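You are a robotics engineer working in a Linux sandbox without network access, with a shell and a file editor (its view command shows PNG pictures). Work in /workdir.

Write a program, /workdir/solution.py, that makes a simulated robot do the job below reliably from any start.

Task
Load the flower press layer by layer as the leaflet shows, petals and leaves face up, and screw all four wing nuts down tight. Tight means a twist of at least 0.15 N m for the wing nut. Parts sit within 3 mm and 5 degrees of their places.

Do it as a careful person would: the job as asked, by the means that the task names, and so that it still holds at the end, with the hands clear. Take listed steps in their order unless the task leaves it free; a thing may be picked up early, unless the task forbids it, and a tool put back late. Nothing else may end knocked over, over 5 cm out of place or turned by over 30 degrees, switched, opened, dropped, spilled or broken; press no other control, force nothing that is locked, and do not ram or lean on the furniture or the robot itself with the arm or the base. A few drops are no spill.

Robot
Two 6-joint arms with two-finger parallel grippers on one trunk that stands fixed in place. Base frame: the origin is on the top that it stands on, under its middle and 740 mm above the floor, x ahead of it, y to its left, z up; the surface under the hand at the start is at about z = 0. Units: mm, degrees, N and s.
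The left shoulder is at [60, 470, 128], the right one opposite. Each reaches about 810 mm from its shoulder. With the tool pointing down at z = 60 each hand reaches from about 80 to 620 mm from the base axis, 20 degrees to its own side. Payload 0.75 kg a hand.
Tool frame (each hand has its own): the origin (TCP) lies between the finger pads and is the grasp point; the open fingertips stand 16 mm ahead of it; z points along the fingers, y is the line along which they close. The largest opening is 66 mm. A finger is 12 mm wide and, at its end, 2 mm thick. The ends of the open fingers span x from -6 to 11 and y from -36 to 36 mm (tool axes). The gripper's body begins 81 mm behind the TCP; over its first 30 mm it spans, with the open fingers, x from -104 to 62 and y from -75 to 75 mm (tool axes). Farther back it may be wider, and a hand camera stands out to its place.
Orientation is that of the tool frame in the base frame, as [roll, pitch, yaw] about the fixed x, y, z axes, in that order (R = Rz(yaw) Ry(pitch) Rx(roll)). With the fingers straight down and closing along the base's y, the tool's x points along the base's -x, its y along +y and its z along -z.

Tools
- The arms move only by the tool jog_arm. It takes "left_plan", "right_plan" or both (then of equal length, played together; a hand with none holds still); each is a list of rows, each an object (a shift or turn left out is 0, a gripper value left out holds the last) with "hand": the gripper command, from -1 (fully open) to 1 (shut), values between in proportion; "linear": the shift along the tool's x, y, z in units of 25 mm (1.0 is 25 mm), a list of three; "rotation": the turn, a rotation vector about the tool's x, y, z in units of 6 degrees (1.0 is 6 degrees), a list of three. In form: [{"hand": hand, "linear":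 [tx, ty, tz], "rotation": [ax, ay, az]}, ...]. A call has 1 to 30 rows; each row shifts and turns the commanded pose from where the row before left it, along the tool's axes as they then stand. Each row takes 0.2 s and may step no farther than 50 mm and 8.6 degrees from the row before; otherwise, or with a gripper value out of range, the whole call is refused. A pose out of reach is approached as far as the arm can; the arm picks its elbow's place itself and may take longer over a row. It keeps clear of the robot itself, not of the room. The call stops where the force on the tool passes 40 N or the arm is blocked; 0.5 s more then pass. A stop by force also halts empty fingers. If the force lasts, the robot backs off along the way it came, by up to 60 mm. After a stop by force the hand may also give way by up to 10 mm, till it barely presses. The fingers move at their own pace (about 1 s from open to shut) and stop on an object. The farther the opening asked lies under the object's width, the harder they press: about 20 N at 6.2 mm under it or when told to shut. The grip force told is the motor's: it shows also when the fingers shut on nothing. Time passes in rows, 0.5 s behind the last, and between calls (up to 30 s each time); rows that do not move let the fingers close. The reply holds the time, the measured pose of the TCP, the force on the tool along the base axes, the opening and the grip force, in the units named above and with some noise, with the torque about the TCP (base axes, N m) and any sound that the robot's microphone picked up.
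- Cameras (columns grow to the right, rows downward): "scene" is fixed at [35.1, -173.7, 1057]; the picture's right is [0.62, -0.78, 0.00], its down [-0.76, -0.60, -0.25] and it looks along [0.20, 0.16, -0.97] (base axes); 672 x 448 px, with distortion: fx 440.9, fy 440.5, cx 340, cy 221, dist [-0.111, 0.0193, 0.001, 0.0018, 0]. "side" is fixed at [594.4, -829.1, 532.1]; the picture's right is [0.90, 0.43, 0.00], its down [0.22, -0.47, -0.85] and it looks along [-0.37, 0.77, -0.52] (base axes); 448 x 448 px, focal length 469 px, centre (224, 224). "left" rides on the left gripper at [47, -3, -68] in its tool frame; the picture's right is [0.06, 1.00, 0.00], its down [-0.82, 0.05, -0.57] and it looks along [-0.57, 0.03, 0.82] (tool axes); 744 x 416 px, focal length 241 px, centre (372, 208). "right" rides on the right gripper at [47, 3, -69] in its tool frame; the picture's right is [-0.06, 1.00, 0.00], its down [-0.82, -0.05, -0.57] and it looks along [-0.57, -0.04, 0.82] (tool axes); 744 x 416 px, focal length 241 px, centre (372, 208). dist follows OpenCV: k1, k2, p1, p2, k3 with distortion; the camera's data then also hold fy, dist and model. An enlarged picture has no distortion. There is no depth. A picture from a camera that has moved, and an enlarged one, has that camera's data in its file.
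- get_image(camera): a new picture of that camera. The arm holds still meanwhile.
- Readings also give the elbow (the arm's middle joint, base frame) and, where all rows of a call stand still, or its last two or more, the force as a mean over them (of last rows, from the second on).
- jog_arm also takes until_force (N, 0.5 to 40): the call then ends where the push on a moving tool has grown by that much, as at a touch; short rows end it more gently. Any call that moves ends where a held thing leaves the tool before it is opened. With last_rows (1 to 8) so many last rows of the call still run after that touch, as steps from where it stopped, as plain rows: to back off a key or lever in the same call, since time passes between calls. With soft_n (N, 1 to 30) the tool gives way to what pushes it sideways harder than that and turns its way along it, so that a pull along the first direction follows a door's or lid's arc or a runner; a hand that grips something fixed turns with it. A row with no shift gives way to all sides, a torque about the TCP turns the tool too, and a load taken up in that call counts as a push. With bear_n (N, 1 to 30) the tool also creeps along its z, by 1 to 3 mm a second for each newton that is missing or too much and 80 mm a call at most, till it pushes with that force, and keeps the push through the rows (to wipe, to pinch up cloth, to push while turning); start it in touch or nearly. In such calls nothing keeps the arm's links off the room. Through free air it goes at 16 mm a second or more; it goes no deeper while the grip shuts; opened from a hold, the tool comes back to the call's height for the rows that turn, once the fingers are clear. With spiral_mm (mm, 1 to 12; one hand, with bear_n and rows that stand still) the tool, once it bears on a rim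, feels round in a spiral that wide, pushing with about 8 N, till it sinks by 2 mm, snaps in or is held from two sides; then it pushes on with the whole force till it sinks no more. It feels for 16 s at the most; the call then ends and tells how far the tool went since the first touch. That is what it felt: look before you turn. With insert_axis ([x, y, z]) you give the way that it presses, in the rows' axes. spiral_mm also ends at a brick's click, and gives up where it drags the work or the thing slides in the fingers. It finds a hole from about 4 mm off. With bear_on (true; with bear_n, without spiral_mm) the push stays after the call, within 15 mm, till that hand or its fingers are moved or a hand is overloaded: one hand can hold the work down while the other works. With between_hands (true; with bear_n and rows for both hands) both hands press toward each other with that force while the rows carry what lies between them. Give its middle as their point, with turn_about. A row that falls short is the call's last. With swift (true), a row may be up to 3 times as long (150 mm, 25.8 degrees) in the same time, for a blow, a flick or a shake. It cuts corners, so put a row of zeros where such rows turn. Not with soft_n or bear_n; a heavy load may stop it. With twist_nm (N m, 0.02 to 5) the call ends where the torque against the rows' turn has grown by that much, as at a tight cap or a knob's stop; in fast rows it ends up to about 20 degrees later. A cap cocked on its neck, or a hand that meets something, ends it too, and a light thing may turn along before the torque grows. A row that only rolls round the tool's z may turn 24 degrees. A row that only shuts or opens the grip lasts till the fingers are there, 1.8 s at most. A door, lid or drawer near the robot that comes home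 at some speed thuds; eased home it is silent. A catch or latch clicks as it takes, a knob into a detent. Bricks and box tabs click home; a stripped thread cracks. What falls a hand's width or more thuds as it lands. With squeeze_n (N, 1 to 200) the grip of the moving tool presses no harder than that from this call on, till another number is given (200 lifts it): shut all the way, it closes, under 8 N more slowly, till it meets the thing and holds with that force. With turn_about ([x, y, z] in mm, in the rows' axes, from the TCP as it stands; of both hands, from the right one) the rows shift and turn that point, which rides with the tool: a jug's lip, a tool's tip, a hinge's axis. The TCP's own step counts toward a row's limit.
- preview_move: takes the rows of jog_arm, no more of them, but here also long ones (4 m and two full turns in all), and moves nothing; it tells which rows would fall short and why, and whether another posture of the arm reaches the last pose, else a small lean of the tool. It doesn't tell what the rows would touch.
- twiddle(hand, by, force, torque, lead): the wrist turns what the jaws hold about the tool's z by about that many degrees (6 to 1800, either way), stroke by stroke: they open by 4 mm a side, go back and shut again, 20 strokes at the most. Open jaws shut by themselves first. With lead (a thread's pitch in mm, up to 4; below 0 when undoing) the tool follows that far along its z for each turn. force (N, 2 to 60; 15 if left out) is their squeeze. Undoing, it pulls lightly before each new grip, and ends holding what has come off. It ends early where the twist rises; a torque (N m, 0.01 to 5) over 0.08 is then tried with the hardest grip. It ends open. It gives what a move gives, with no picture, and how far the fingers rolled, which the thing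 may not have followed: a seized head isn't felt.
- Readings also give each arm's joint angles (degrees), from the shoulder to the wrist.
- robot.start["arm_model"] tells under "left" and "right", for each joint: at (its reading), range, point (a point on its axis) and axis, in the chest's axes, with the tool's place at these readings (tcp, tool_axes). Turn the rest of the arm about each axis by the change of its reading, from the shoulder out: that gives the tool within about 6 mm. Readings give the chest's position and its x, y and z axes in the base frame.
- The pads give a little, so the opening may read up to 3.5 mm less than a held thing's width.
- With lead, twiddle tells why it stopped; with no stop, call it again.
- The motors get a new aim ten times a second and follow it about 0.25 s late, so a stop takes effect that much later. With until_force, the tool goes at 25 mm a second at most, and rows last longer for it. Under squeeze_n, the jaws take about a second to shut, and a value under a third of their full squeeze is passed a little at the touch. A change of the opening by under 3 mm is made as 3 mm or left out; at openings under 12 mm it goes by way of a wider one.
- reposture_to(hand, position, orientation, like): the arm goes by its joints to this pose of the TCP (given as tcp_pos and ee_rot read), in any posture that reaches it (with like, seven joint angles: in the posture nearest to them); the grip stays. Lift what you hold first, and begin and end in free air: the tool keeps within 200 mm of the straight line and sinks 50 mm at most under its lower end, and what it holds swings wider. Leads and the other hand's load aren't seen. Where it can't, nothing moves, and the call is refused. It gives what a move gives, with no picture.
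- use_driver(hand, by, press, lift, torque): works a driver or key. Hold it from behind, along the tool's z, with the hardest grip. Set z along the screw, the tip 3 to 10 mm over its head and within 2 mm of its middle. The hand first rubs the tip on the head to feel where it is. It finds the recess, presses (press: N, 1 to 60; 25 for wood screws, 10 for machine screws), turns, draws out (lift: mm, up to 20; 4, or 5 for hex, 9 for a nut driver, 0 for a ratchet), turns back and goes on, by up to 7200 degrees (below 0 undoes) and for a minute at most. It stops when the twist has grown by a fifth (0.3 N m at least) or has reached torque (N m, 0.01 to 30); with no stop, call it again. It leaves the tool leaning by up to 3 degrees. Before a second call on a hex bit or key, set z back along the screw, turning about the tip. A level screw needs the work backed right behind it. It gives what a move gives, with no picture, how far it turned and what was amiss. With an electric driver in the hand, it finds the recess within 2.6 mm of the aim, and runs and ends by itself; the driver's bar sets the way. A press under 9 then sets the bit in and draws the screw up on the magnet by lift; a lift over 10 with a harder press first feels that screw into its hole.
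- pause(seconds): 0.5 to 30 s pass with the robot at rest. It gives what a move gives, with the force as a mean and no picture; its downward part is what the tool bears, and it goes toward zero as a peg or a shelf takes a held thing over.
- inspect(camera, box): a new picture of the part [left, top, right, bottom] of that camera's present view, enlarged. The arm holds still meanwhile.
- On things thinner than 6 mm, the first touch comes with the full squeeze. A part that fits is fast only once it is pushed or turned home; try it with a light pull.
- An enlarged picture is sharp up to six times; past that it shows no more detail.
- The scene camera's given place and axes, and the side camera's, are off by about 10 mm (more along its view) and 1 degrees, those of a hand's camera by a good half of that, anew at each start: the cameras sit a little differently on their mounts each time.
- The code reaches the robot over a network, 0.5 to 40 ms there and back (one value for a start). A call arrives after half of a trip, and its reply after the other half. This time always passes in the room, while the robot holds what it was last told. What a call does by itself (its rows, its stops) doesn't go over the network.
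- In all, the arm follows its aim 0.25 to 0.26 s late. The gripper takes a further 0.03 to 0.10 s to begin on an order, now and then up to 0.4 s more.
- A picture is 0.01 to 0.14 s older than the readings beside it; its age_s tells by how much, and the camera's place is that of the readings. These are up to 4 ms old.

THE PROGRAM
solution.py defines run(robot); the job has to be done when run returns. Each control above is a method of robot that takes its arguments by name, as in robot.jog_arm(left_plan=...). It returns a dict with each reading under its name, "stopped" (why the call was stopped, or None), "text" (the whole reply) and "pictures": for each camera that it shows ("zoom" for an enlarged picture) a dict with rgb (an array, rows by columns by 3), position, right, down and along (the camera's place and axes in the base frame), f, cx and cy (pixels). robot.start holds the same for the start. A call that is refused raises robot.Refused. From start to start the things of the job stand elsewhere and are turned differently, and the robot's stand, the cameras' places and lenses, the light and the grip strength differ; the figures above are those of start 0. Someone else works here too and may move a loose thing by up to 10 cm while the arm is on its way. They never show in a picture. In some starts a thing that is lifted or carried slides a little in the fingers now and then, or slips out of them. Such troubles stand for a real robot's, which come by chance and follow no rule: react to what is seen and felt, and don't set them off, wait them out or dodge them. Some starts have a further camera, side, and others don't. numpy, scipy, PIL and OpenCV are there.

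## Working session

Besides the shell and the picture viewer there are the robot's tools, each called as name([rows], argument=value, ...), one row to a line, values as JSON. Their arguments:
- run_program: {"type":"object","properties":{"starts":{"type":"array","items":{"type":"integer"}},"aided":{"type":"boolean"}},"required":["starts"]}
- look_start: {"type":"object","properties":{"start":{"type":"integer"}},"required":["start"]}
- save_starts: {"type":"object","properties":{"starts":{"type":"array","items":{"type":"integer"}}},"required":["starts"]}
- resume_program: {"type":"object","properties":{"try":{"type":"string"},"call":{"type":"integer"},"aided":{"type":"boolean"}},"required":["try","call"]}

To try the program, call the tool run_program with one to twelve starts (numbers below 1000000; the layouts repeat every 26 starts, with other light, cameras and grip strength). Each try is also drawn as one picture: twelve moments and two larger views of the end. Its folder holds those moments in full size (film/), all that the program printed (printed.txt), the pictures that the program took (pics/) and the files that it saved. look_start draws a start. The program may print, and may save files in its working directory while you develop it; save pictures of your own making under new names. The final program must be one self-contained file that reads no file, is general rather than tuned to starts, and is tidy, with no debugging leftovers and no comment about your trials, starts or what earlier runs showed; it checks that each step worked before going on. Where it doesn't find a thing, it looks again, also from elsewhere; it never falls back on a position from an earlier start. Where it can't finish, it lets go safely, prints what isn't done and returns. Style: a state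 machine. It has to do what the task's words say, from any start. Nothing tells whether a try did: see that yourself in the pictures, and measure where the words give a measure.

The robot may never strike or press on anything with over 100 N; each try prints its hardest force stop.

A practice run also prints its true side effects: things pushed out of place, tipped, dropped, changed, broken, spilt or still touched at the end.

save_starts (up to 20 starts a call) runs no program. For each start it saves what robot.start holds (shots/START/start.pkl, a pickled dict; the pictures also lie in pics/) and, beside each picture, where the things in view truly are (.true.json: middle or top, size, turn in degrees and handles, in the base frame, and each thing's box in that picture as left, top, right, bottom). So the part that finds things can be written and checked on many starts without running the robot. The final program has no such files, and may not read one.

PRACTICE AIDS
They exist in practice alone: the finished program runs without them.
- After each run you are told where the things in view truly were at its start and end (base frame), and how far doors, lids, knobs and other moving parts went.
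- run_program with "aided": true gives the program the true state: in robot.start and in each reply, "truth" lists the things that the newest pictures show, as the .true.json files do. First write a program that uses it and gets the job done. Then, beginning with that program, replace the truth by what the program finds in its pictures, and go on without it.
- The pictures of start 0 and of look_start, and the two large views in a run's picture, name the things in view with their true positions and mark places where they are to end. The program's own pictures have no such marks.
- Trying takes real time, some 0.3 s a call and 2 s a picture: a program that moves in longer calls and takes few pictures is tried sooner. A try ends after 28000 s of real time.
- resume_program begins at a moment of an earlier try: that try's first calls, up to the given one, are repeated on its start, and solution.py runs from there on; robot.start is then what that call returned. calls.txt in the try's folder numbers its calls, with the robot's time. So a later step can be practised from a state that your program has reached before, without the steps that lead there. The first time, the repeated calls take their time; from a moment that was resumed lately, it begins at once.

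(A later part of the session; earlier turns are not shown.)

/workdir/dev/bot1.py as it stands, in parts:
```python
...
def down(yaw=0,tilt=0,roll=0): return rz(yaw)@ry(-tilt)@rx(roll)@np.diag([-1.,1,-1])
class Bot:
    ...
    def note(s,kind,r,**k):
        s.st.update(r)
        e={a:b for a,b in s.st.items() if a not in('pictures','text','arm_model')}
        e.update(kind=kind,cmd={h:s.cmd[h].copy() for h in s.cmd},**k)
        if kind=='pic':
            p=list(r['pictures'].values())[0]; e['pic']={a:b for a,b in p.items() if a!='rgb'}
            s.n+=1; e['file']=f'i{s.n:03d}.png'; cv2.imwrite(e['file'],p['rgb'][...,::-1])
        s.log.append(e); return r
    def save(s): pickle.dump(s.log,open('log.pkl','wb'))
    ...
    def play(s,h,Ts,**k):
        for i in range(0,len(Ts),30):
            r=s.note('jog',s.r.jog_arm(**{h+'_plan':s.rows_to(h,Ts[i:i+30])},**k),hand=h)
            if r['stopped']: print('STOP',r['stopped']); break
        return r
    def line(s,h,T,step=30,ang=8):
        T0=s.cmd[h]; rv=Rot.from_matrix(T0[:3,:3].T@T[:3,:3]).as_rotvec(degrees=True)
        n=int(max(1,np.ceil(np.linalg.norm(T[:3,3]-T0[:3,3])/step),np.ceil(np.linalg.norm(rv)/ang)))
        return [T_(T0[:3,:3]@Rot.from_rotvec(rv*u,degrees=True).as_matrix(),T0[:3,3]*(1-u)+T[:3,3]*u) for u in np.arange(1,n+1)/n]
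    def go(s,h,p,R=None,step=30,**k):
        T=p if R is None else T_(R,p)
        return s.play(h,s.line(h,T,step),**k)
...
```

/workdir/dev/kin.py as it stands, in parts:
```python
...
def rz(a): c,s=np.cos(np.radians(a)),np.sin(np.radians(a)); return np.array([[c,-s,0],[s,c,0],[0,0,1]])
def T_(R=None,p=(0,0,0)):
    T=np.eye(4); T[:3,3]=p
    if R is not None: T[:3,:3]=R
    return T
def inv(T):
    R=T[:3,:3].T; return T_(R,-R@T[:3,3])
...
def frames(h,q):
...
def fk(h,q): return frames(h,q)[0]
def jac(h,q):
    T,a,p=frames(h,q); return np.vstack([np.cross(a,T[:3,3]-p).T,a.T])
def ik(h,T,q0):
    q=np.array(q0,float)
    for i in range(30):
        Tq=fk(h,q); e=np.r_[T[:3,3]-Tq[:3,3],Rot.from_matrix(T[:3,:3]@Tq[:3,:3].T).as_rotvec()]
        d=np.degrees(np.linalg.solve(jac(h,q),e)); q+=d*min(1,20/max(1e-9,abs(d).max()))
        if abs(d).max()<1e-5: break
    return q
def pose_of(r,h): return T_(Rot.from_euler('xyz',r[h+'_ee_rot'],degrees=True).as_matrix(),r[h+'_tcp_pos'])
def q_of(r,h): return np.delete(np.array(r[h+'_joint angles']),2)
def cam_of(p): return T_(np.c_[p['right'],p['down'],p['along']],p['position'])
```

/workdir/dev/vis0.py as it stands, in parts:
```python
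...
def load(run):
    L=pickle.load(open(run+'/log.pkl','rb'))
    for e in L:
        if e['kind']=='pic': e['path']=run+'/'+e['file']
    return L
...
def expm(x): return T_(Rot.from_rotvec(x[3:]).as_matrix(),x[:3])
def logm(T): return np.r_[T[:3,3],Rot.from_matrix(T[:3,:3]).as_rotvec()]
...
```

```bash
cd /workdir; cat > t4.py <<'E'
import sys; sys.path.insert(0,'dev')
from vis0 import *
from scipy.optimize import least_squares
np.set_printoptions(precision=2,suppress=True,linewidth=200)
D=pickle.load(open('v/fits.pkl','rb'))
CAM={'left':T_(Rot.from_euler('ZYX',[86.57,0,-35.1],degrees=True).as_matrix(),[47.1,-3,-67.8]),'right':T_(Rot.from_euler('ZYX',[93.42,0,-35.1],degrees=True).as_matrix(),[47.4,2.6,-68.1])}
def grav(h,q):
    T,a,p=frames(h,q)
    pts=[(p[1]+p[2])/2,(p[2]+p[3])/2,p[3]+(T[:3,3]-p[3])*.45+T[:3,0]*-10]; m=[.8,.7,.9]; upto=[2,4,6]
    tau=np.zeros(6)
    for P,mm,u in zip(pts,m,upto):
        for j in range(u): tau[j]+=a[j]@np.cross(P-p[j],[0,0,-9.8*mm])/1000
    return tau
for run in ['runs/006_start0','runs/006_start8','runs/006_start9']:
  for h in('right','left'):
    d=[x for x in D if x[0]==run and x[1]['cam']==h and x[3] is not None]
    e=d[0][1]; t=[x for x in e['truth'] if x['name']=='press base'][0]; B=T_(rz(t['yaw']),[*t['centre'][:2],0])
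    Cg=[inv(pose_of(x[1],h))@cam_of(x[1]['pic']) for x in d]
    Cm=Cg[0]@expm(np.mean([logm(inv(Cg[0])@c) for c in Cg],0))
    Q=[ik(h,cam_of(x[1]['pic'])@inv(Cm),q_of(x[1],h)) for x in d]
    Gv=[grav(h,q) for q in Q]
    SGN=[np.clip((ik(h,x[1]['cmd'][h],q)-q)/.25,-1,1) for x,q in zip(d,Q)]
    def res(x,mode):
        out=[]
        for q,g,dd,sg in zip(Q,Gv,d,SGN):
            qq=q+x[:6]+x[15:21]*g*(mode>0)+x[21:27]*sg*(mode>1)
            C=fk(h,qq)@Cm@expm(x[6:12]*[1,1,1,.01745,.01745,.01745]); Bx=B@T_(rz(x[14]),[x[12],x[13],0])
            out+=list(logm(inv(dd[3])@inv(C)@Bx)*[1,1,1,57.3*3,57.3*3,57.3*3])
        return np.r_[out,x[:6]/10,x[6:9]/10,x[9:12]/1,x[12:15]*2,x[15:]/10]
    print(run,h,len(d),'camnoise',np.std([logm(inv(Cm)@c) for c in Cg],0)*[1,1,1,57.3,57.3,57.3],Cm[:3,3])
    for mode in(0,1,2):
        s=least_squares(res,np.zeros(27),args=(mode,),loss='soft_l1'); x=s.x; r=s.fun[:6*len(d)].reshape(-1,6)/[1,1,1,3,3,3]
        print('  rms',r.std(0),'off',x[:6],'cam',x[6:12],'base',x[12:15],'\n      sag',x[15:21],'play',x[21:27])
E
time python3 t4.py
```

```text
runs/006_start0 right 18 camnoise [0.51 0.43 0.33 0.04 0.02 0.03] [ 47.45   2.57 -68.28]
  rms [0.28 0.18 0.48 0.13 0.12 0.04] off [-0.94 -0.23 -0.19  1.09  1.61  3.02] cam [-2.44  3.66 -1.4  -0.34 -0.16 -0.05] base [-0.39 -0.84 -1.23] 
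      sag [0. 0. 0. 0. 0. 0.] play [0. 0. 0. 0. 0. 0.]
  rms [0.31 0.17 0.33 0.13 0.14 0.05] off [-0.89  0.32 -0.57  1.05  1.57  3.02] cam [-2.61  4.06 -2.18 -0.33 -0.14 -0.03] base [-0.18 -0.2  -1.18] 
      sag [-0.   -0.05  0.06 -0.28 -0.35 -1.22] play [0. 0. 0. 0. 0. 0.]
  rms [0.28 0.16 0.29 0.14 0.13 0.05] off [-0.91  0.32 -0.14  1.08  1.52  2.97] cam [-2.55  4.13 -2.44 -0.35 -0.15 -0.04] base [-0.17 -0.18 -1.16] 
      sag [-0.   -0.05 -0.03 -0.35 -0.32 -1.92] play [-0.   -0.04 -0.07 -0.   -0.04 -0.04]
runs/006_start0 left 14 camnoise [0.18 0.15 0.13 0.05 0.04 0.02] [ 47.08  -2.83 -67.94]
  rms [1.53 2.07 3.7  0.24 0.2  0.1 ] off [ 1.8  -0.12  0.55 -4.68 -1.71  0.78] cam [ 1.31  1.93  2.72 -0.15 -0.28 -0.22] base [-0.05  0.19 -0.94] 
      sag [0. 0. 0. 0. 0. 0.] play [0. 0. 0. 0. 0. 0.]
  rms [1.39 2.03 3.57 0.25 0.19 0.1 ] off [ 1.76  0.56  1.87 -4.59 -2.01  0.85] cam [ 1.76  3.53  0.38 -0.17 -0.36 -0.27] base [ 0.    0.09 -0.88] 
      sag [-0.   -0.03 -0.41 -0.81  1.15 -1.89] play [0. 0. 0. 0. 0. 0.]
  rms [1.17 2.29 3.33 0.27 0.2  0.1 ] off [ 1.85  0.33  2.29 -4.77 -1.73  1.11] cam [ 1.23  2.4   1.87 -0.06 -0.37 -0.28] base [-0.01  0.11 -0.71] 
      sag [ 0.   -0.03 -0.5  -0.95  0.77 -1.32] play [-0.08  0.05  0.1   0.05  0.04  0.01]
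runs/006_start8 right 20 camnoise [0.64 0.55 0.34 0.05 0.03 0.03] [ 47.36   3.49 -68.14]
  rms [0.26 0.42 0.48 0.11 0.17 0.08] off [-0.57 -0.43 -0.26  2.81 -0.89  2.6 ] cam [-0.74  0.14  2.86  0.2   0.11  0.12] base [ 0.09  4.56 -0.35] 
      sag [0. 0. 0. 0. 0. 0.] play [0. 0. 0. 0. 0. 0.]
  rms [0.32 0.52 0.43 0.15 0.23 0.07] off [-0.74 -1.72  1.74  2.84 -0.94  2.42] cam [-0.43 -0.78  4.17  0.18  0.11  0.11] base [ 0.08  1.04 -0.35] 
      sag [ 0.    0.08 -0.31  0.83  0.25 -1.43] play [0. 0. 0. 0. 0. 0.]
  rms [0.33 0.51 0.44 0.14 0.23 0.08] off [-0.76 -1.66  1.7   2.85 -0.94  2.36] cam [-0.37 -0.84  4.26  0.17  0.1   0.11] base [ 0.08  1.03 -0.32] 
      sag [ 0.    0.07 -0.3   0.78  0.21 -1.45] play [0.03 0.03 0.01 0.04 0.04 0.04]
runs/006_start8 left 17 camnoise [0.25 0.23 0.2  0.04 0.05 0.05] [ 47.19  -2.6  -67.92]
  rms [0.87 0.74 1.41 0.15 0.12 0.04] off [ 0.37 -0.02 -0.34 -0.29 -0.33 -0.43] cam [ 0.65  1.65 -7.38 -0.09  0.41  0.27] base [ 0.14 -0.12 -0.56] 
      sag [0. 0. 0. 0. 0. 0.] play [0. 0. 0. 0. 0. 0.]
  rms [0.89 0.74 1.39 0.15 0.11 0.04] off [ 0.36 -0.35 -0.23 -0.28 -0.37 -0.45] cam [ 0.5   1.43 -7.12 -0.1   0.42  0.28] base [ 0.04  0.01 -0.58] 
      sag [ 0.    0.03  0.01  0.08 -0.15 -0.72] play [0. 0. 0. 0. 0. 0.]
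  rms [0.89 0.74 1.33 0.14 0.11 0.03] off [ 0.37 -0.25  0.07 -0.29 -0.38 -0.43] cam [ 0.52  1.45 -7.18 -0.1   0.42  0.28] base [ 0.04  0.01 -0.56] 
      sag [ 0.    0.01 -0.07  0.06 -0.08 -0.69] play [-0.   -0.03 -0.02  0.   -0.01 -0.02]
runs/006_start9 right 19 camnoise [0.99 0.5  0.43 0.03 0.03 0.02] [ 47.72   2.88 -68.23]
  rms [0.15 0.16 0.37 0.2  0.12 0.06] off [-1.38 -0.76  0.67  3.85 -0.9   3.74] cam [-2.74  0.71  3.43  0.69  0.22  0.22] base [ 0.98 -0.23  0.14] 
      sag [0. 0. 0. 0. 0. 0.] play [0. 0. 0. 0. 0. 0.]
  rms [0.15 0.23 0.24 0.19 0.13 0.05] off [-1.41 -1.1   2.08  3.85 -1.1   3.73] cam [-2.64  0.93  3.01  0.71  0.2   0.21] base [ 0.39 -0.15  0.1 ] 
      sag [ 0.    0.03 -0.29 -0.08  0.02 -0.56] play [0. 0. 0. 0. 0. 0.]
  rms [0.15 0.22 0.23 0.19 0.13 0.05] off [-1.43 -1.11  2.08  3.86 -1.1   3.73] cam [-2.63  0.91  3.01  0.71  0.2   0.21] base [ 0.38 -0.15  0.1 ] 
      sag [-0.    0.03 -0.29 -0.07  0.01 -0.49] play [-0.03 -0.   -0.   -0.01  0.    0.02]
runs/006_start9 left 17 camnoise [0.33 0.19 0.14 0.04 0.03 0.03] [ 47.24  -2.77 -67.75]
  rms [2.05 0.45 0.58 1.5  0.13 0.07] off [-1.01  0.48 -0.72 -0.09  3.65  2.02] cam [-0.24  3.08  4.96 -0.43 -0.34 -0.25] base [0.39 0.22 0.67] 
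      sag [0. 0. 0. 0. 0. 0.] play [0. 0. 0. 0. 0. 0.]
  rms [1.96 0.44 0.47 1.51 0.16 0.04] off [-1.    1.27 -1.05 -0.12  3.64  2.05] cam [ 0.06  4.11  3.32 -0.35 -0.36 -0.27] base [0.1  0.1  0.71] 
      sag [ 0.   -0.07  0.07 -0.54 -0.78  1.33] play [0. 0. 0. 0. 0. 0.]
  rms [1.98 0.44 0.45 1.51 0.16 0.04] off [-0.98  1.28 -1.02 -0.18  3.64  2.07] cam [ 0.07  4.14  3.31 -0.35 -0.36 -0.27] base [0.09 0.1  0.72] 
      sag [ 0.   -0.07  0.06 -0.57 -0.77  1.75] play [ 0.03  0.01  0.01  0.07 -0.   -0.01]
real	0m18.661s
user	0m18.765s
sys	0m0.062s
```

```bash
cd /workdir; cat > t5.py <<'E'
exec(open('t4.py').read().split("for run in")[0])
for run in ['runs/006_start0','runs/006_start8','runs/006_start9']:
  for h in('right','left'):
    d=[x for x in D if x[0]==run and x[1]['cam']==h and x[3] is not None]
    e=d[0][1]; t=[x for x in e['truth'] if x['name']=='press base'][0]; B=T_(rz(t['yaw']),[*t['centre'][:2],0])
    Cg=[inv(pose_of(x[1],h))@cam_of(x[1]['pic']) for x in d]
    Cm=Cg[0]@expm(np.mean([logm(inv(Cg[0])@c) for c in Cg],0))
    if run[-1]=='9' and h=='right':
        for x,c in zip(d,Cg): print(q_of(x[1],h),c[:3,3],'ik-q',ik(h,pose_of(x[1],h),q_of(x[1],h))-q_of(x[1],h),'fk-p',fk(h,q_of(x[1],h))[:3,3]-x[1][h+'_tcp_pos'],x[1]['chest position'])
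    for src in('cam','tcp','q'):
      Q=[{'cam':ik(h,cam_of(x[1]['pic'])@inv(Cm),q_of(x[1],h)),'tcp':ik(h,pose_of(x[1],h),q_of(x[1],h)),'q':q_of(x[1],h)}[src] for x in d]
      Gv=[grav(h,q) for q in Q]
      def res(x,mode):
        out=[]
        for q,g,dd in zip(Q,Gv,d):
            qq=q+x[:6]+x[15:21]*g*(mode>0)
            C=fk(h,qq)@Cm@expm(x[6:12]*[1,1,1,.01745,.01745,.01745]); Bx=B@T_(rz(x[14]),[x[12],x[13],0])
            out+=list(logm(inv(dd[3])@inv(C)@Bx)*[1,1,1,57.3*3,57.3*3,57.3*3])
        return np.r_[out,x[:6]/10,x[6:9]/10,x[9:12]/1,x[12:15]*2,x[15:]/10]
      s=least_squares(res,np.zeros(21),args=(1,),loss='cauchy'); x=s.x; r=s.fun[:6*len(d)].reshape(-1,6)/[1,1,1,3,3,3]
      print(run,h,src,'  med',np.median(abs(r),0)*1.48,'off',x[:6],'sag',x[15:21])
E
time python3 t5.py
```

```text
runs/006_start0 right cam   med [0.28 0.17 0.3  0.13 0.14 0.06] off [-0.89  0.3  -0.59  1.05  1.57  3.14] sag [-0.   -0.05  0.07 -0.29 -0.32 -1.18]
runs/006_start0 right tcp   med [0.39 0.2  0.3  0.12 0.15 0.07] off [-0.86  0.05 -0.7   1.06  1.56  3.07] sag [-0.   -0.03  0.14 -0.08 -0.4  -1.08]
runs/006_start0 right q   med [0.46 0.29 0.33 0.14 0.13 0.05] off [-0.9  -0.02  0.31  1.09  1.51  3.12] sag [ 0.   -0.03 -0.1  -0.14 -0.14 -1.52]
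runs/006_start0 left cam   med [0.4  0.51 0.4  0.1  0.1  0.07] off [ 1.7   0.66  0.12 -4.43 -1.94  0.42] sag [-0.   -0.02  0.02 -0.65 -0.01 -2.49]
runs/006_start0 left tcp   med [0.29 0.27 0.46 0.12 0.09 0.06] off [ 1.73  0.44 -0.43 -4.48 -1.86  0.48] sag [ 0.    0.    0.16 -0.65 -0.01 -3.18]
runs/006_start0 left q   med [0.51 0.54 0.73 0.11 0.07 0.1 ] off [ 1.75  0.38  0.31 -4.57 -2.09  0.65] sag [ 0.    0.01 -0.01 -0.47  0.52 -1.39]
runs/006_start8 right cam   med [0.21 0.33 0.42 0.1  0.17 0.06] off [-0.51 -0.15 -0.22  2.8  -0.87  2.63] sag [-0.   -0.02 -0.07  0.02 -0.   -1.04]
runs/006_start8 right tcp   med [0.26 0.32 0.38 0.11 0.2  0.07] off [-0.42 -0.19  0.14  2.82 -0.92  2.57] sag [-0.   -0.02 -0.13 -0.   -0.11 -2.16]
runs/006_start8 right q   med [0.51 0.34 0.56 0.1  0.19 0.05] off [-0.45 -0.41 -0.44  2.83 -0.83  2.63] sag [ 0.   -0.    0.04  0.04 -0.08 -1.35]
runs/006_start8 left cam   med [0.2  0.18 0.17 0.14 0.05 0.02] off [ 0.37 -0.36 -0.61 -0.27 -0.33 -0.51] sag [ 0.    0.03  0.11  0.12 -0.29 -0.8 ]
runs/006_start8 left tcp   med [0.21 0.18 0.24 0.15 0.09 0.05] off [ 0.4  -0.38 -0.42 -0.25 -0.41 -0.42] sag [-0.    0.03  0.08  0.22 -0.27 -1.78]
runs/006_start8 left q   med [0.22 0.18 0.31 0.15 0.05 0.06] off [ 0.36 -0.43  0.19 -0.19 -0.49 -0.49] sag [-0.    0.02 -0.06  0.09 -0.13 -1.72]
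[58.1  7.4 89.5  5.4 70.2 95.2] [ 47.47   1.81 -68.41] ik-q [ 0.05 -0.04  0.1  -0.14 -0.03  0.21] fk-p [0.15 0.37 0.3 ] [0.1, 0.0, 127.8]
[ 52.3  29.1  58.9  13.2  97.1 125.5] [ 47.03   1.68 -68.11] ik-q [-0.02 -0.09  0.08 -0.    0.03  0.03] fk-p [ 0.13  0.43 -0.35] [0.1, 0.0, 127.8]
[ 58.6  17.6  76.2   6.6  79.7 -34.8] [ 47.3    4.24 -67.94] ik-q [ 0.02 -0.11  0.1   0.05 -0.    0.06] fk-p [ 0.56  0.2  -0.38] [0.1, 0.0, 127.8]
[67.6  6.6 81.5 -5.7 80.6 42.4] [ 48.28   3.11 -68.6 ] ik-q [ 0.   -0.14  0.11 -0.04 -0.1   0.11] fk-p [ 0.02  0.3  -0.49] [0.1, 0.0, 127.8]
[ 61.   21.8  71.7   1.7  86.7 152.7] [ 46.44   1.85 -68.48] ik-q [ 0.05 -0.06  0.12 -0.05  0.03  0.04] fk-p [0.48 0.43 0.14] [0.1, 0.0, 127.8]
[67.8  8.  91.4 -8.7 66.3 41.7] [ 48.31   3.02 -68.45] ik-q [ 0.   -0.06  0.07 -0.02 -0.03  0.08] fk-p [ 0.05  0.25 -0.1 ] [0.1, 0.0, 127.8]
[ 63.   31.6  42.6   0.  107.8  -4.9] [ 47.79   4.11 -68.24] ik-q [-0.06 -0.16  0.14  0.04 -0.06 -0.04] fk-p [-0.15  0.49 -0.72] [0.1, 0.0, 127.8]
[ 74.9  43.   24.5 -16.9 119.3 136.5] [ 47.12   1.67 -68.28] ik-q [ 0.08 -0.03  0.07 -0.06  0.1   0.01] fk-p [ 0.62  0.28 -0.05] [0.1, 0.0, 127.8]
[ 47.2   9.5  87.3  21.4  74.1 -30.4] [ 47.97   3.88 -67.97] ik-q [ 0.01 -0.03  0.06 -0.05  0.01  0.05] fk-p [0.14 0.3  0.23] [0.1, 0.0, 127.8]
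[38.  12.5 83.8 30.3 82.  80.1] [ 47.48   1.48 -67.94] ik-q [ 0.01 -0.09  0.13  0.    0.03  0.01] fk-p [0.65 0.36 0.03] [0.1, 0.0, 127.8]
[ 62.3  40.   42.6   1.1 104.4 -16.1] [ 47.77   4.06 -68.35] ik-q [-0.03 -0.09  0.07  0.03 -0.1   0.04] fk-p [-0.22  0.   -0.39] [0.1, 0.0, 127.8]
[ 51.3  46.3  31.1  16.8 113.3  25.5] [ 48.25   3.09 -67.88] ik-q [ 0.03 -0.07  0.06 -0.08  0.01  0.05] fk-p [ 0.13  0.19 -0.25] [0.1, 0.0, 127.8]
[49.9 24.5 59.7 16.  96.3 21.6] [ 48.54   3.07 -68.14] ik-q [ 0.   -0.07  0.1  -0.07 -0.06  0.05] fk-p [-0.05  0.26 -0.01] [0.1, 0.0, 127.8]
[ 74.5  43.3  39.4 -16.8 107.7 -29.9] [ 47.09   4.21 -68.63] ik-q [-0.02 -0.17  0.32  0.07 -0.17  0.11] fk-p [0.07 0.33 0.14] [0.1, 0.0, 127.8]
[55.9 17.5 73.8  7.6 84.3 80.7] [ 48.05   1.93 -68.02] ik-q [ 0.   -0.09  0.06 -0.01  0.09  0.07] fk-p [ 0.35  0.51 -0.4 ] [0.1, 0.0, 127.8]
[66.7  4.8 94.4 -7.  64.2 50.1] [ 48.53   2.81 -68.74] ik-q [ 0.04 -0.05  0.13 -0.02 -0.13  0.12] fk-p [0.31 0.01 0.31] [0.1, 0.0, 127.8]
[ 51.8  34.6  43.6  13.5 107.5  97.1] [ 47.59   1.64 -68.06] ik-q [-0.04 -0.08  0.11 -0.04 -0.01  0.02] fk-p [-0.2   0.53 -0.14] [0.1, 0.0, 127.8]
[ 48.8  23.2  61.3  17.1  95.8 -45.1] [ 47.12   4.12 -67.84] ik-q [-0.08 -0.08  0.14  0.1  -0.03 -0.09] fk-p [-0.05  0.48  0.01] [0.1, 0.0, 127.8]
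[ 70.8   1.3  97.7 -12.4  62.9  53.7] [ 48.56   2.89 -68.37] ik-q [-0.03 -0.07  0.12 -0.05 -0.01  0.11] fk-p [-0.19  0.67  0.22] [0.1, 0.0, 127.8]
runs/006_start9 right cam   med [0.14 0.2  0.18 0.12 0.07 0.04] off [-1.42 -1.11  1.92  3.87 -1.06  3.68] sag [ 0.    0.03 -0.25 -0.04  0.   -0.29]
runs/006_start9 right tcp   med [0.18 0.18 0.36 0.07 0.08 0.06] off [-1.08 -0.22  1.35  3.82 -1.11  3.79] sag [-0.   -0.03 -0.22 -0.53 -0.14 -0.29]
runs/006_start9 right q   med [0.29 0.26 0.43 0.1  0.09 0.03] off [-1.09 -0.24  1.87  3.82 -1.07  3.88] sag [-0.   -0.05 -0.33 -0.4  -0.06 -0.05]
runs/006_start9 left cam   med [0.29 0.33 0.33 0.06 0.09 0.04] off [-1.01  1.19 -1.01 -0.08  3.54  2.22] sag [-0.   -0.07  0.08 -0.5  -0.46  1.33]
runs/006_start9 left tcp   med [0.27 0.3  0.3  0.06 0.13 0.05] off [-0.97  1.27 -0.74 -0.08  3.49  2.21] sag [-0.   -0.07  0.01 -0.44 -0.29  0.89]
runs/006_start9 left q   med [0.27 0.57 0.26 0.06 0.09 0.05] off [-0.93  0.9  -0.97 -0.11  3.49  2.33] sag [-0.   -0.03  0.09 -0.39 -0.18  1.15]
real	0m17.770s
user	0m17.899s
sys	0m0.064s
```

```bash
cd /workdir; cat > t6.py <<'E'
import sys; sys.path.insert(0,'dev')
from vis0 import *
from scipy.optimize import least_squares
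np.set_printoptions(precision=2,suppress=True,linewidth=200)
for run in ['runs/006_start0','runs/006_start8','runs/006_start9']:
  L=load(run)
  for h in('right','left'):
    d=[(L[i-1],e) for i,e in enumerate(L) if e['kind']=='pause' and L[i-1]['hand']==h]
    Q=np.array([ik(h,pose_of(e,h),q_of(e,h)) for _,e in d])
    Q0=np.array([ik(h,pose_of(e,h),q_of(e,h)) for e,_ in d])
    tau=np.array([jac(h,q).T@np.r_[np.array(e[h+'_wrist_force'])/1000,e[h+'_torque']] for q,(_,e) in zip(Q,d)])
    s0=pickle.load(open('shots/'+run.split('start')[1]+'/start.pkl','rb')); T0=pose_of(s0,h)
    def lag(x):
        X=T0@expm(x[:6]*[1,1,1,.01745,.01745,.01745])@inv(T0)
        return np.array([ik(h,X@e['cmd'][h],q)-q for q,(_,e) in zip(Q,d)])
    s=least_squares(lambda x:(lag(x)+tau*x[6:]).ravel(),np.r_[np.zeros(6),np.ones(6)*.1])
    X=T0@expm(s.x[:6]*[1,1,1,.01745,.01745,.01745])
    print(run,h,'cmd0',s.x[:6],'rpy',Rot.from_matrix(X[:3,:3]).as_euler('xyz',degrees=True),'deg/Nm',s.x[6:].round(3),'res',s.fun.reshape(-1,6).std(0),'creep',abs(Q-Q0).max(0))
    lg=lag(s.x); sg=np.sign(np.diff(Q,axis=0))
    print('   lag*dir mean',(lg[1:]*sg).mean(0),'std',(lg[1:]*sg).std(0),'bias',(lg[1:]-sg*(lg[1:]*sg).mean(0)).mean(0))
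    if run[-1]=='0' and h=='right':
        for a,b,c in zip(np.diff(Q,axis=0),lg[1:],tau[1:]): print(a,b,c)
E
time python3 t6.py
```

```text
runs/006_start0 right cmd0 [-1.23  2.34  1.63  0.22  0.02 -0.16] rpy [-179.18   -0.42 -179.64] deg/Nm [-0.1  -0.51  0.1   0.31 -0.04  1.11] res [0.17 0.41 0.42 0.17 0.31 0.33] creep [0.17 0.39 0.96 0.38 0.52 0.28]
   lag*dir mean [-0.03  0.38  0.17 -0.02  0.11  0.19] std [0.14 0.46 0.5  0.19 0.32 0.26] bias [ 0.02  0.21 -0.21 -0.02 -0.09  0.04]
[-30.45 -22.91  37.4   32.41 -35.91  10.55] [-0.04 -0.72  0.57  0.1  -0.42 -0.35] [-0.58  0.19 -2.67 -0.19 -1.78 -0.01]
[-12.57  44.46 -65.06  18.6   51.02 -46.82] [ 0.18  0.14  0.2  -0.22 -0.28 -0.23] [ 1.4   1.29  2.97 -0.17  2.9   0.03]
[ 28.26 -15.28  20.83 -37.84 -14.11  58.11] [-0.06  0.43 -0.33 -0.23  0.21 -0.02] [-0.33  1.06  3.18  0.29  2.31 -0.05]
[-20.08  -6.85  16.08  24.48 -11.45  20.17] [ 0.04 -0.7   0.16 -0.08 -0.29  0.03] [-0.9  -0.23 -3.17 -0.17 -2.47 -0.  ]
[   5.77  -12.79   16.85   -4.76  -17.08 -160.52] [ 0.08 -0.63  0.17 -0.03 -0.29 -0.06] [-0.79  0.03 -2.79 -0.28 -1.97  0.  ]
[ 16.9   23.96 -32.06 -25.21  29.73 175.12] [-0.12  0.5  -0.23  0.24 -0.12  0.11] [-0.87  0.35  2.47 -0.11  2.05  0.03]
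[ -7.53 -36.32  36.78  13.18 -29.04 -96.96] [-0.29 -0.36  0.24  0.35 -0.24 -0.37] [ 0.19 -0.31 -2.89 -0.08 -1.92  0.01]
[ -6.35  16.15  -7.95   5.97   4.55 110.08] [ 0.02  0.51 -0.11  0.09 -0.47  0.22] [ 0.24  1.16  2.91 -0.07  1.54 -0.01]
[   6.51  -14.63   18.76   -8.27  -19.85 -111.59] [-0.11 -0.22  0.18 -0.17 -0.54 -0.24] [ 0.64  0.23 -2.22  0.22 -1.64  0.03]
[ -3.92  20.16 -39.96   6.67  36.98 -45.09] [-0.16  0.99 -0.97 -0.12  0.36 -0.51] [0.42 0.94 3.09 0.12 2.04 0.  ]
[ 13.42   4.52  -4.45 -15.93   4.57 146.99] [ 0.    0.99 -1.13  0.08  0.51  0.19] [-0.96  1.24  3.2   0.14  2.07 -0.01]
[-10.99  16.49 -15.47   9.79  10.29 -15.46] [-0.06 -0.03  0.71  0.15 -0.44  0.07] [-0.68  1.25  3.21 -0.17  2.58  0.04]
[ -20.59  -35.49   51.56   28.67  -39.31 -159.66] [ 0.05  0.35 -0.63 -0.19  0.27 -0.08] [-0.19  0.21 -0.31 -0.15 -0.5  -0.01]
[ -9.39   3.64  -4.65   7.63   9.2  110.96] [ 0.22  0.55 -0.51 -0.21 -0.1   0.8 ] [ 0.84 -0.41  1.   -0.05  0.87 -0.03]
[ 42.64 -16.82  21.66 -51.58 -25.17 -49.99] [-0.18  0.04  0.22  0.07 -0.64 -0.43] [ 0.45 -0.06 -2.79 -0.22 -1.62 -0.  ]
[-15.37  36.64 -48.6   21.81  37.04 -44.13] [ 0.07  0.71 -0.43  0.26  0.01  0.01] [ 0.11  0.89  2.92 -0.08  1.93  0.03]
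[ -6.46 -44.24  48.51   7.67 -34.35  32.58] [-0.06  0.13 -0.16 -0.22 -0.16  0.17] [-0.05 -0.02 -2.51  0.07 -1.51 -0.03]
[ -5.25  50.63 -59.11   6.47  43.89   5.99] [ 0.24  0.76 -0.83  0.17  0.44  0.79] [ 0.58  1.32  3.34 -0.28  2.39  0.01]
[ -0.97 -22.44  35.52   0.27 -27.63  50.46] [ 0.15 -0.38 -0.06 -0.33 -0.22  0.32] [-0.48 -0.02 -2.92  0.25 -2.02  0.01]
[ 12.36  15.29 -37.45 -14.89  30.59  68.13] [ 0.07  0.5   0.03 -0.04 -0.26  0.22] [ 0.25  1.26  3.25  0.19  2.33 -0.04]
[ -13.7    -9.96   20.4    15.9   -14.36 -121.34] [ 0.24  0.7  -0.66 -0.28  0.01  0.09] [ 0.92  1.01  2.68 -0.12  1.61  0.01]
[ 13.53  16.83 -20.47 -15.27  12.04 -19.25] [ 0.11  0.89 -1.    0.01  0.42 -0.07] [-0.18  1.24  3.38 -0.03  2.55 -0.  ]
[ 13.56  -4.95  15.24 -17.33 -10.77 -25.75] [ 0.18 -0.78 -0.01  0.05 -0.05 -0.02] [ 0.76 -0.68 -3.73 -0.09 -2.78 -0.  ]
runs/006_start0 left cmd0 [-0.71 -0.36  2.51 -0.47 -0.02  0.13] rpy [178.63  -0.59 179.47] deg/Nm [-0.05 -0.12  0.04  0.19  0.05  1.75] res [0.16 0.66 0.65 0.15 0.39 0.24] creep [0.05 0.72 1.28 0.4  0.91 0.31]
   lag*dir mean [-0.01  0.51  0.12  0.04 -0.05  0.16] std [0.16 0.4  0.63 0.15 0.42 0.19] bias [-0.01 -0.02  0.05 -0.01 -0.03 -0.03]
runs/006_start8 right cmd0 [-1.64  1.48  3.34  0.23 -0.02 -0.07] rpy [-178.98   -0.58 -179.73] deg/Nm [-0.04 -0.32  0.06  0.18 -0.02  3.43] res [0.14 0.52 0.52 0.25 0.37 0.3 ] creep [0.12 0.36 0.54 0.52 0.32 0.35]
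   lag*dir mean [-0.02  0.39  0.08 -0.03  0.04  0.22] std [0.13 0.42 0.52 0.24 0.37 0.26] bias [ 0.01  0.16  0.03  0.03 -0.06  0.03]
runs/006_start8 left cmd0 [ 0.1  -0.07  0.   -0.08  0.07 -0.86] rpy [ 179.21   -0.56 -179.34] deg/Nm [0.07 0.22 0.08 0.11 0.06 0.09] res [ 5.58 11.62 19.45  8.5  14.8  35.37] creep [0.06 0.77 1.17 0.24 0.64 0.36]
   lag*dir mean [ 0.85  0.92  0.54  0.77 -1.34  5.45] std [ 5.62 12.4  19.97  9.06 15.13 40.8 ] bias [ -0.04  -3.75   2.23  -2.79   1.57 -19.93]
runs/006_start9 right cmd0 [-0.82  1.23  3.75  0.37  0.09  0.05] rpy [-178.93   -0.59 -179.85] deg/Nm [ 0.02 -0.37  0.11  0.5  -0.06  0.32] res [0.14 0.47 0.4  0.23 0.32 0.32] creep [0.08 0.5  0.94 0.47 0.62 0.23]
   lag*dir mean [-0.03  0.44  0.12 -0.04  0.09  0.21] std [0.13 0.48 0.5  0.24 0.34 0.32] bias [-0.    0.25 -0.12  0.1  -0.03  0.2 ]
runs/006_start9 left cmd0 [ 0.44 -0.03  1.74 -0.61 -0.04  0.06] rpy [178.79  -0.56 179.64] deg/Nm [ 0.01 -0.11  0.07  0.04 -0.01  6.46] res [0.11 0.68 0.34 0.2  0.29 0.26] creep [0.07 0.4  0.91 0.45 0.51 0.35]
   lag*dir mean [0.02 0.66 0.21 0.02 0.02 0.2 ] std [0.1  0.2  0.36 0.2  0.3  0.28] bias [ 0.01 -0.02 -0.08  0.01 -0.03  0.03]
real	0m11.970s
user	0m12.063s
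sys	0m0.063s
```

```bash
cd /workdir; cat dev/kin.py dev/bot1.py > solution.py; cat >> solution.py <<'E'
def run(robot):
    b=Bot(robot); h='right'
    b.go('left',T_(down(-20),[300,380,280]))
    T=T_(down(0),[300,-150,150])
    r=b.note('rep',robot.reposture_to(hand=h,position=[300,-150,150],orientation=[180,0,180])); print(r['text'])
    b.cmd[h]=T; q0=ik(h,T,q_of(b.st,h))
    b.note('pause',robot.pause(seconds=1))
    for j in range(6):
        for d in list(np.arange(.05,1.2,.05))+list(np.arange(1.2,-1.2,-.05))+list(np.arange(-1.2,0.01,.05)):
            q=q0.copy(); q[j]+=d
            b.play(h,[fk(h,q)]); b.log[-1]['j']=j
    b.save()
E
```

```text
(no output)
```

run_program(starts=[0])

```text
start 0: the program ran to its end; ended at 420 s after 579 calls; force stops 0; side effects: none; picture: runs/007_start0/film.png
truly, at the start (base frame, mm): press base middle [299.0, -99.0, 37.0], turned -4.0 degrees; press card middle [181.0, 56.0, 18.0], turned 9.0 degrees; blotter middle [338.0, 177.0, 17.0], turned 9.0 degrees; press card middle [165.0, 144.0, 18.0], turned 11.0 degrees; blotter middle [305.0, 354.0, 17.0], turned 12.0 degrees; press card middle [148.0, 233.0, 18.0], turned 12.0 degrees; blotter middle [354.0, 88.0, 17.0], turned 12.0 degrees; press card middle [132.0, 321.0, 18.0], turned 9.0 degrees; press pad middle [321.0, 265.0, 19.0], turned 11.0 degrees; top board middle [465.0, -259.0, 19.0], turned -82.0 degrees; collar middle [464.0, -47.0, 5.0], turned -123.0 degrees; collar middle [186.0, -185.0, 5.0], turned -80.0 degrees; collar middle [292.0, -318.0, 5.0], turned -16.0 degrees; collar middle [274.0, -276.0, 5.0], turned -7.0 degrees; wing nut middle [129.0, -61.0, 7.0], turned 88.0 degrees; wing nut middle [191.0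, -244.0, 7.0], turned -99.0 degrees
truly, at the end (base frame, mm): press base middle [299.0, -99.0, 37.0], turned -4.0 degrees; press card middle [181.0, 56.0, 18.0], turned 9.0 degrees; blotter middle [338.0, 177.0, 17.0], turned 9.0 degrees; press card middle [165.0, 144.0, 18.0], turned 11.0 degrees; blotter middle [305.0, 354.0, 17.0], turned 12.0 degrees; press card middle [148.0, 233.0, 18.0], turned 12.0 degrees; blotter middle [354.0, 88.0, 17.0], turned 12.0 degrees; press card middle [132.0, 321.0, 18.0], turned 9.0 degrees; press pad middle [321.0, 265.0, 19.0], turned 11.0 degrees; top board middle [465.0, -259.0, 19.0], turned -82.0 degrees; collar middle [464.0, -47.0, 5.0], turned -123.0 degrees; collar middle [186.0, -185.0, 5.0], turned -80.0 degrees; collar middle [292.0, -318.0, 5.0], turned -16.0 degrees; collar middle [274.0, -276.0, 5.0], turned -7.0 degrees; wing nut middle [129.0, -61.0, 7.0], turned 88.0 degrees; wing nut middle [191.0, -244.0, 7.0], turned -99.0 degrees
t: 3.9
left_tcp_pos: [301.5, 380.1, 279.9]
left_ee_rot: [-179.4, 0.4, 160.1]
left_wrist_force: [6.6, -2.5, 3.1]
left_torque: [-0.07, -0.22, 0.05]
left_finger_gap: 66.0
left_grip_force: 0.1
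left_joint angles: [19.9, -18.7, 0.0, 99.4, 0.6, 98.9, 0.1]
left_elbow: [22.8, 483.8, 431.0]
right_tcp_pos: [299.9, -150.9, 149.0]
right_ee_rot: [-179.7, 0.0, -179.8]
right_wrist_force: [0.8, 0.4, 3.1]
right_torque: [-0.07, 0.18, 0.0]
right_finger_gap: 66.0
right_grip_force: 0.0
right_joint angles: [53.1, 9.3, 0.0, 93.3, -0.1, 77.6, 52.9]
right_elbow: [125.0, -384.2, 414.0]
chest position: [0.1, 0.1, 128.1]
chest axes: [[1.0, 0.0, 0.0], [0.0, 1.0, 0.0], [0.0, 0.0, 1.0]]
```

```bash
cd /workdir; cat > dev/plot.py <<'E'
import numpy as np,cv2
def plot(series,w=600,h=300,title='',dots=True):
    im=np.full((h,w,3),255,np.uint8); xs=np.concatenate([s[0] for s in series]); ys=np.concatenate([s[1] for s in series])
    x0,x1,y0,y1=xs.min(),xs.max()+1e-9,ys.min(),ys.max()+1e-9
    f=lambda x,y:np.c_[45+(np.asarray(x)-x0)/(x1-x0)*(w-55),h-20-(np.asarray(y)-y0)/(y1-y0)*(h-40)].astype(np.int32)
    for v in np.linspace(y0,y1,5): p=f([x0,x1],[v,v]); cv2.line(im,tuple(p[0]),tuple(p[1]),(220,220,220)); cv2.putText(im,f'{v:.2f}',(0,p[0,1]),0,.35,(0,0,0))
    for v in np.linspace(x0,x1,5): p=f([v,v],[y0,y1]); cv2.line(im,tuple(p[0]),tuple(p[1]),(220,220,220)); cv2.putText(im,f'{v:.1f}',(p[0,0]-12,h-5),0,.35,(0,0,0))
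    for s,c in zip(series,[(200,0,0),(0,0,220),(0,150,0),(0,150,200),(150,0,150),(0,0,0)]*5):
        p=f(s[0],s[1]); cv2.polylines(im,[p],False,c,1,cv2.LINE_AA)
        if dots:
            for a in p: cv2.circle(im,tuple(a),1,c,-1)
    cv2.putText(im,title,(50,12),0,.45,(0,0,0)); return im
E
cat > t7.py <<'E'
import sys,glob; sys.path.insert(0,'dev')
from vis0 import *
from plot import *
np.set_printoptions(precision=2,suppress=True,linewidth=200)
run=sorted(glob.glob('runs/*'))[-1]; print(open(run+'/printed.txt').read()[:1500]); L=load(run); h='right'; ims=[]
for j in range(6):
    d=[e for e in L if e.get('j')==j]
    Q=np.array([ik(h,pose_of(e,h),q_of(e,h)) for e in d]); C=np.array([ik(h,e['cmd'][h],q_of(e,h)) for e in d]); Qr=np.array([q_of(e,h) for e in d])
    c0=np.median(C,0); W=np.array([np.r_[e[h+'_wrist_force'],e[h+'_torque']] for e in d])
    lag=C[:,j]-Q[:,j]
    ims.append(np.hstack([plot([(C[:,j]-c0[j],Q[:,j]-c0[j]),(C[:,j]-c0[j],Qr[:,j]-c0[j])],title=f'joint {j} q vs cmd',h=240),plot([(np.arange(len(d)),W[:,k]) for k in range(3)]+[(np.arange(len(d)),lag*10)],title='F, lag*10',h=240),plot([(np.arange(len(d)),W[:,k]) for k in range(3,6)]+[(np.arange(len(d)),lag/2)],title='M, lag/2',h=240)]))
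cv2.imwrite('v/a.png',np.vstack(ims))
E
python3 t7.py
```

```text
t: 3.9
left_tcp_pos: [301.5, 380.1, 279.9]
left_ee_rot: [-179.4, 0.4, 160.1]
left_wrist_force: [6.6, -2.5, 3.1]
left_torque: [-0.07, -0.22, 0.05]
left_finger_gap: 66.0
left_grip_force: 0.1
left_joint angles: [19.9, -18.7, 0.0, 99.4, 0.6, 98.9, 0.1]
left_elbow: [22.8, 483.8, 431.0]
right_tcp_pos: [299.9, -150.9, 149.0]
right_ee_rot: [-179.7, 0.0, -179.8]
right_wrist_force: [0.8, 0.4, 3.1]
right_torque: [-0.07, 0.18, 0.0]
right_finger_gap: 66.0
right_grip_force: 0.0
right_joint angles: [53.1, 9.3, 0.0, 93.3, -0.1, 77.6, 52.9]
right_elbow: [125.0, -384.2, 414.0]
chest position: [0.1, 0.1, 128.1]
chest axes: [[1.0, 0.0, 0.0], [0.0, 1.0, 0.0], [0.0, 0.0, 1.0]]
```

View /workdir/v/a.png

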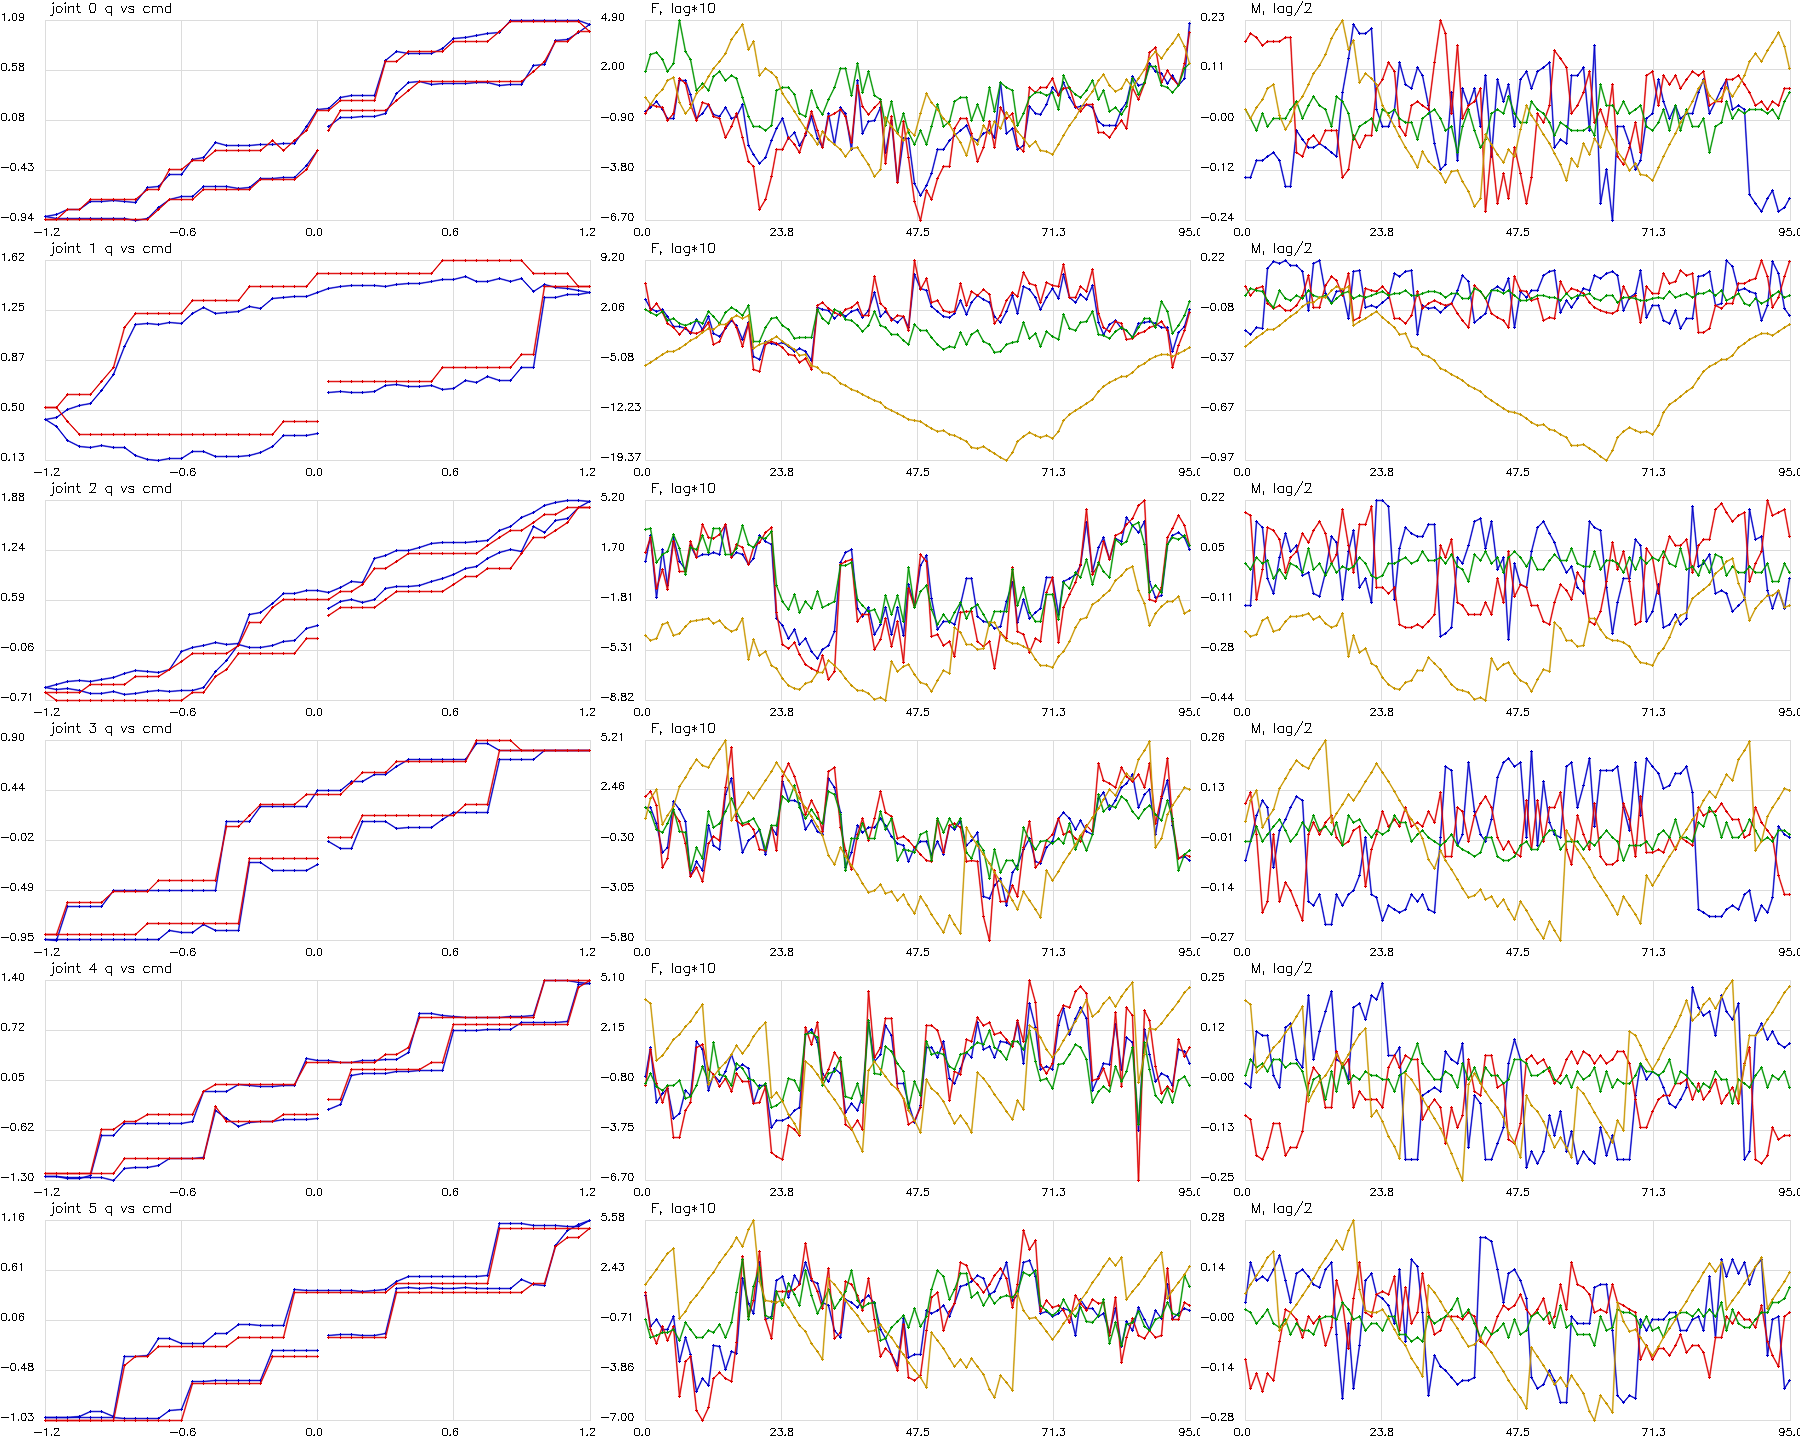

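```bash
cd /workdir; cat dev/kin.py dev/bot1.py > solution.py; cat >> solution.py <<'E'
def run(robot):
    b=Bot(robot); h='right'; rng=np.random.default_rng(0)
    b.go('left',T_(down(-20),[300,380,280]))
    T=T_(down(0),[280,-80,130])
    r=b.note('rep',robot.reposture_to(hand=h,position=[280,-80,130],orientation=[180,0,180]))
    b.cmd[h]=T; q0=ik(h,T,q_of(b.st,h))
    A=np.array([1,-2.5,1,1.5,1.5,1.5])
    prof={'step':[1,1,1,0,0],'r2':[1,1,1,.5,0,0],'r5':[1,1,1,.8,.6,.4,.2,0,0],'ease':[1,1,1,.6,.3,.1,0,0],
      'dith':[1,-.8,.64,-.5,.4,-.3,.2,-.1,0,0],'dith2':[1,1,-.7,-.7,.45,.45,-.25,-.25,0,0],'pulse':[.7,0,0],'big':[2,2,2,1.33,.67,0,0]}
    for name,p in prof.items():
        for i in range(14):
            q=q0+rng.uniform(-.3,.3,6)
            b.play(h,[fk(h,q+A*u) for u in p]); b.log[-1]['j']=name
            b.note('pause',robot.pause(seconds=.5)); b.log[-1]['p']=name
    b.save()
E
cat > t8.py <<'E'
import sys,glob; sys.path.insert(0,'dev')
from vis0 import *
np.set_printoptions(precision=2,suppress=True,linewidth=200)
for run in sys.argv[1:]:
  L=load(run); h='right'
  for name in dict.fromkeys(e['j'] for e in L if 'j' in e):
    d=[e for e in L if e.get('j')==name][1:]; d2=[e for e in L if e.get('p')==name][1:]
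    Q=np.array([ik(h,pose_of(e,h),q_of(e,h)) for e in d]); C=np.array([ik(h,e['cmd'][h],q_of(e,h)) for e in d])
    P=np.array([pose_of(e,h)[:3,3]-e['cmd'][h][:3,3] for e in d]); P2=np.array([pose_of(e,h)[:3,3]-e['cmd'][h][:3,3] for e in d2])
    print(f'{name:6}',(Q-C).mean(0),(Q-C).std(0),'pos',P.mean(0),P.std(0),'creep',abs(P2-P).mean(0))
E
```

```text
(no output)
```

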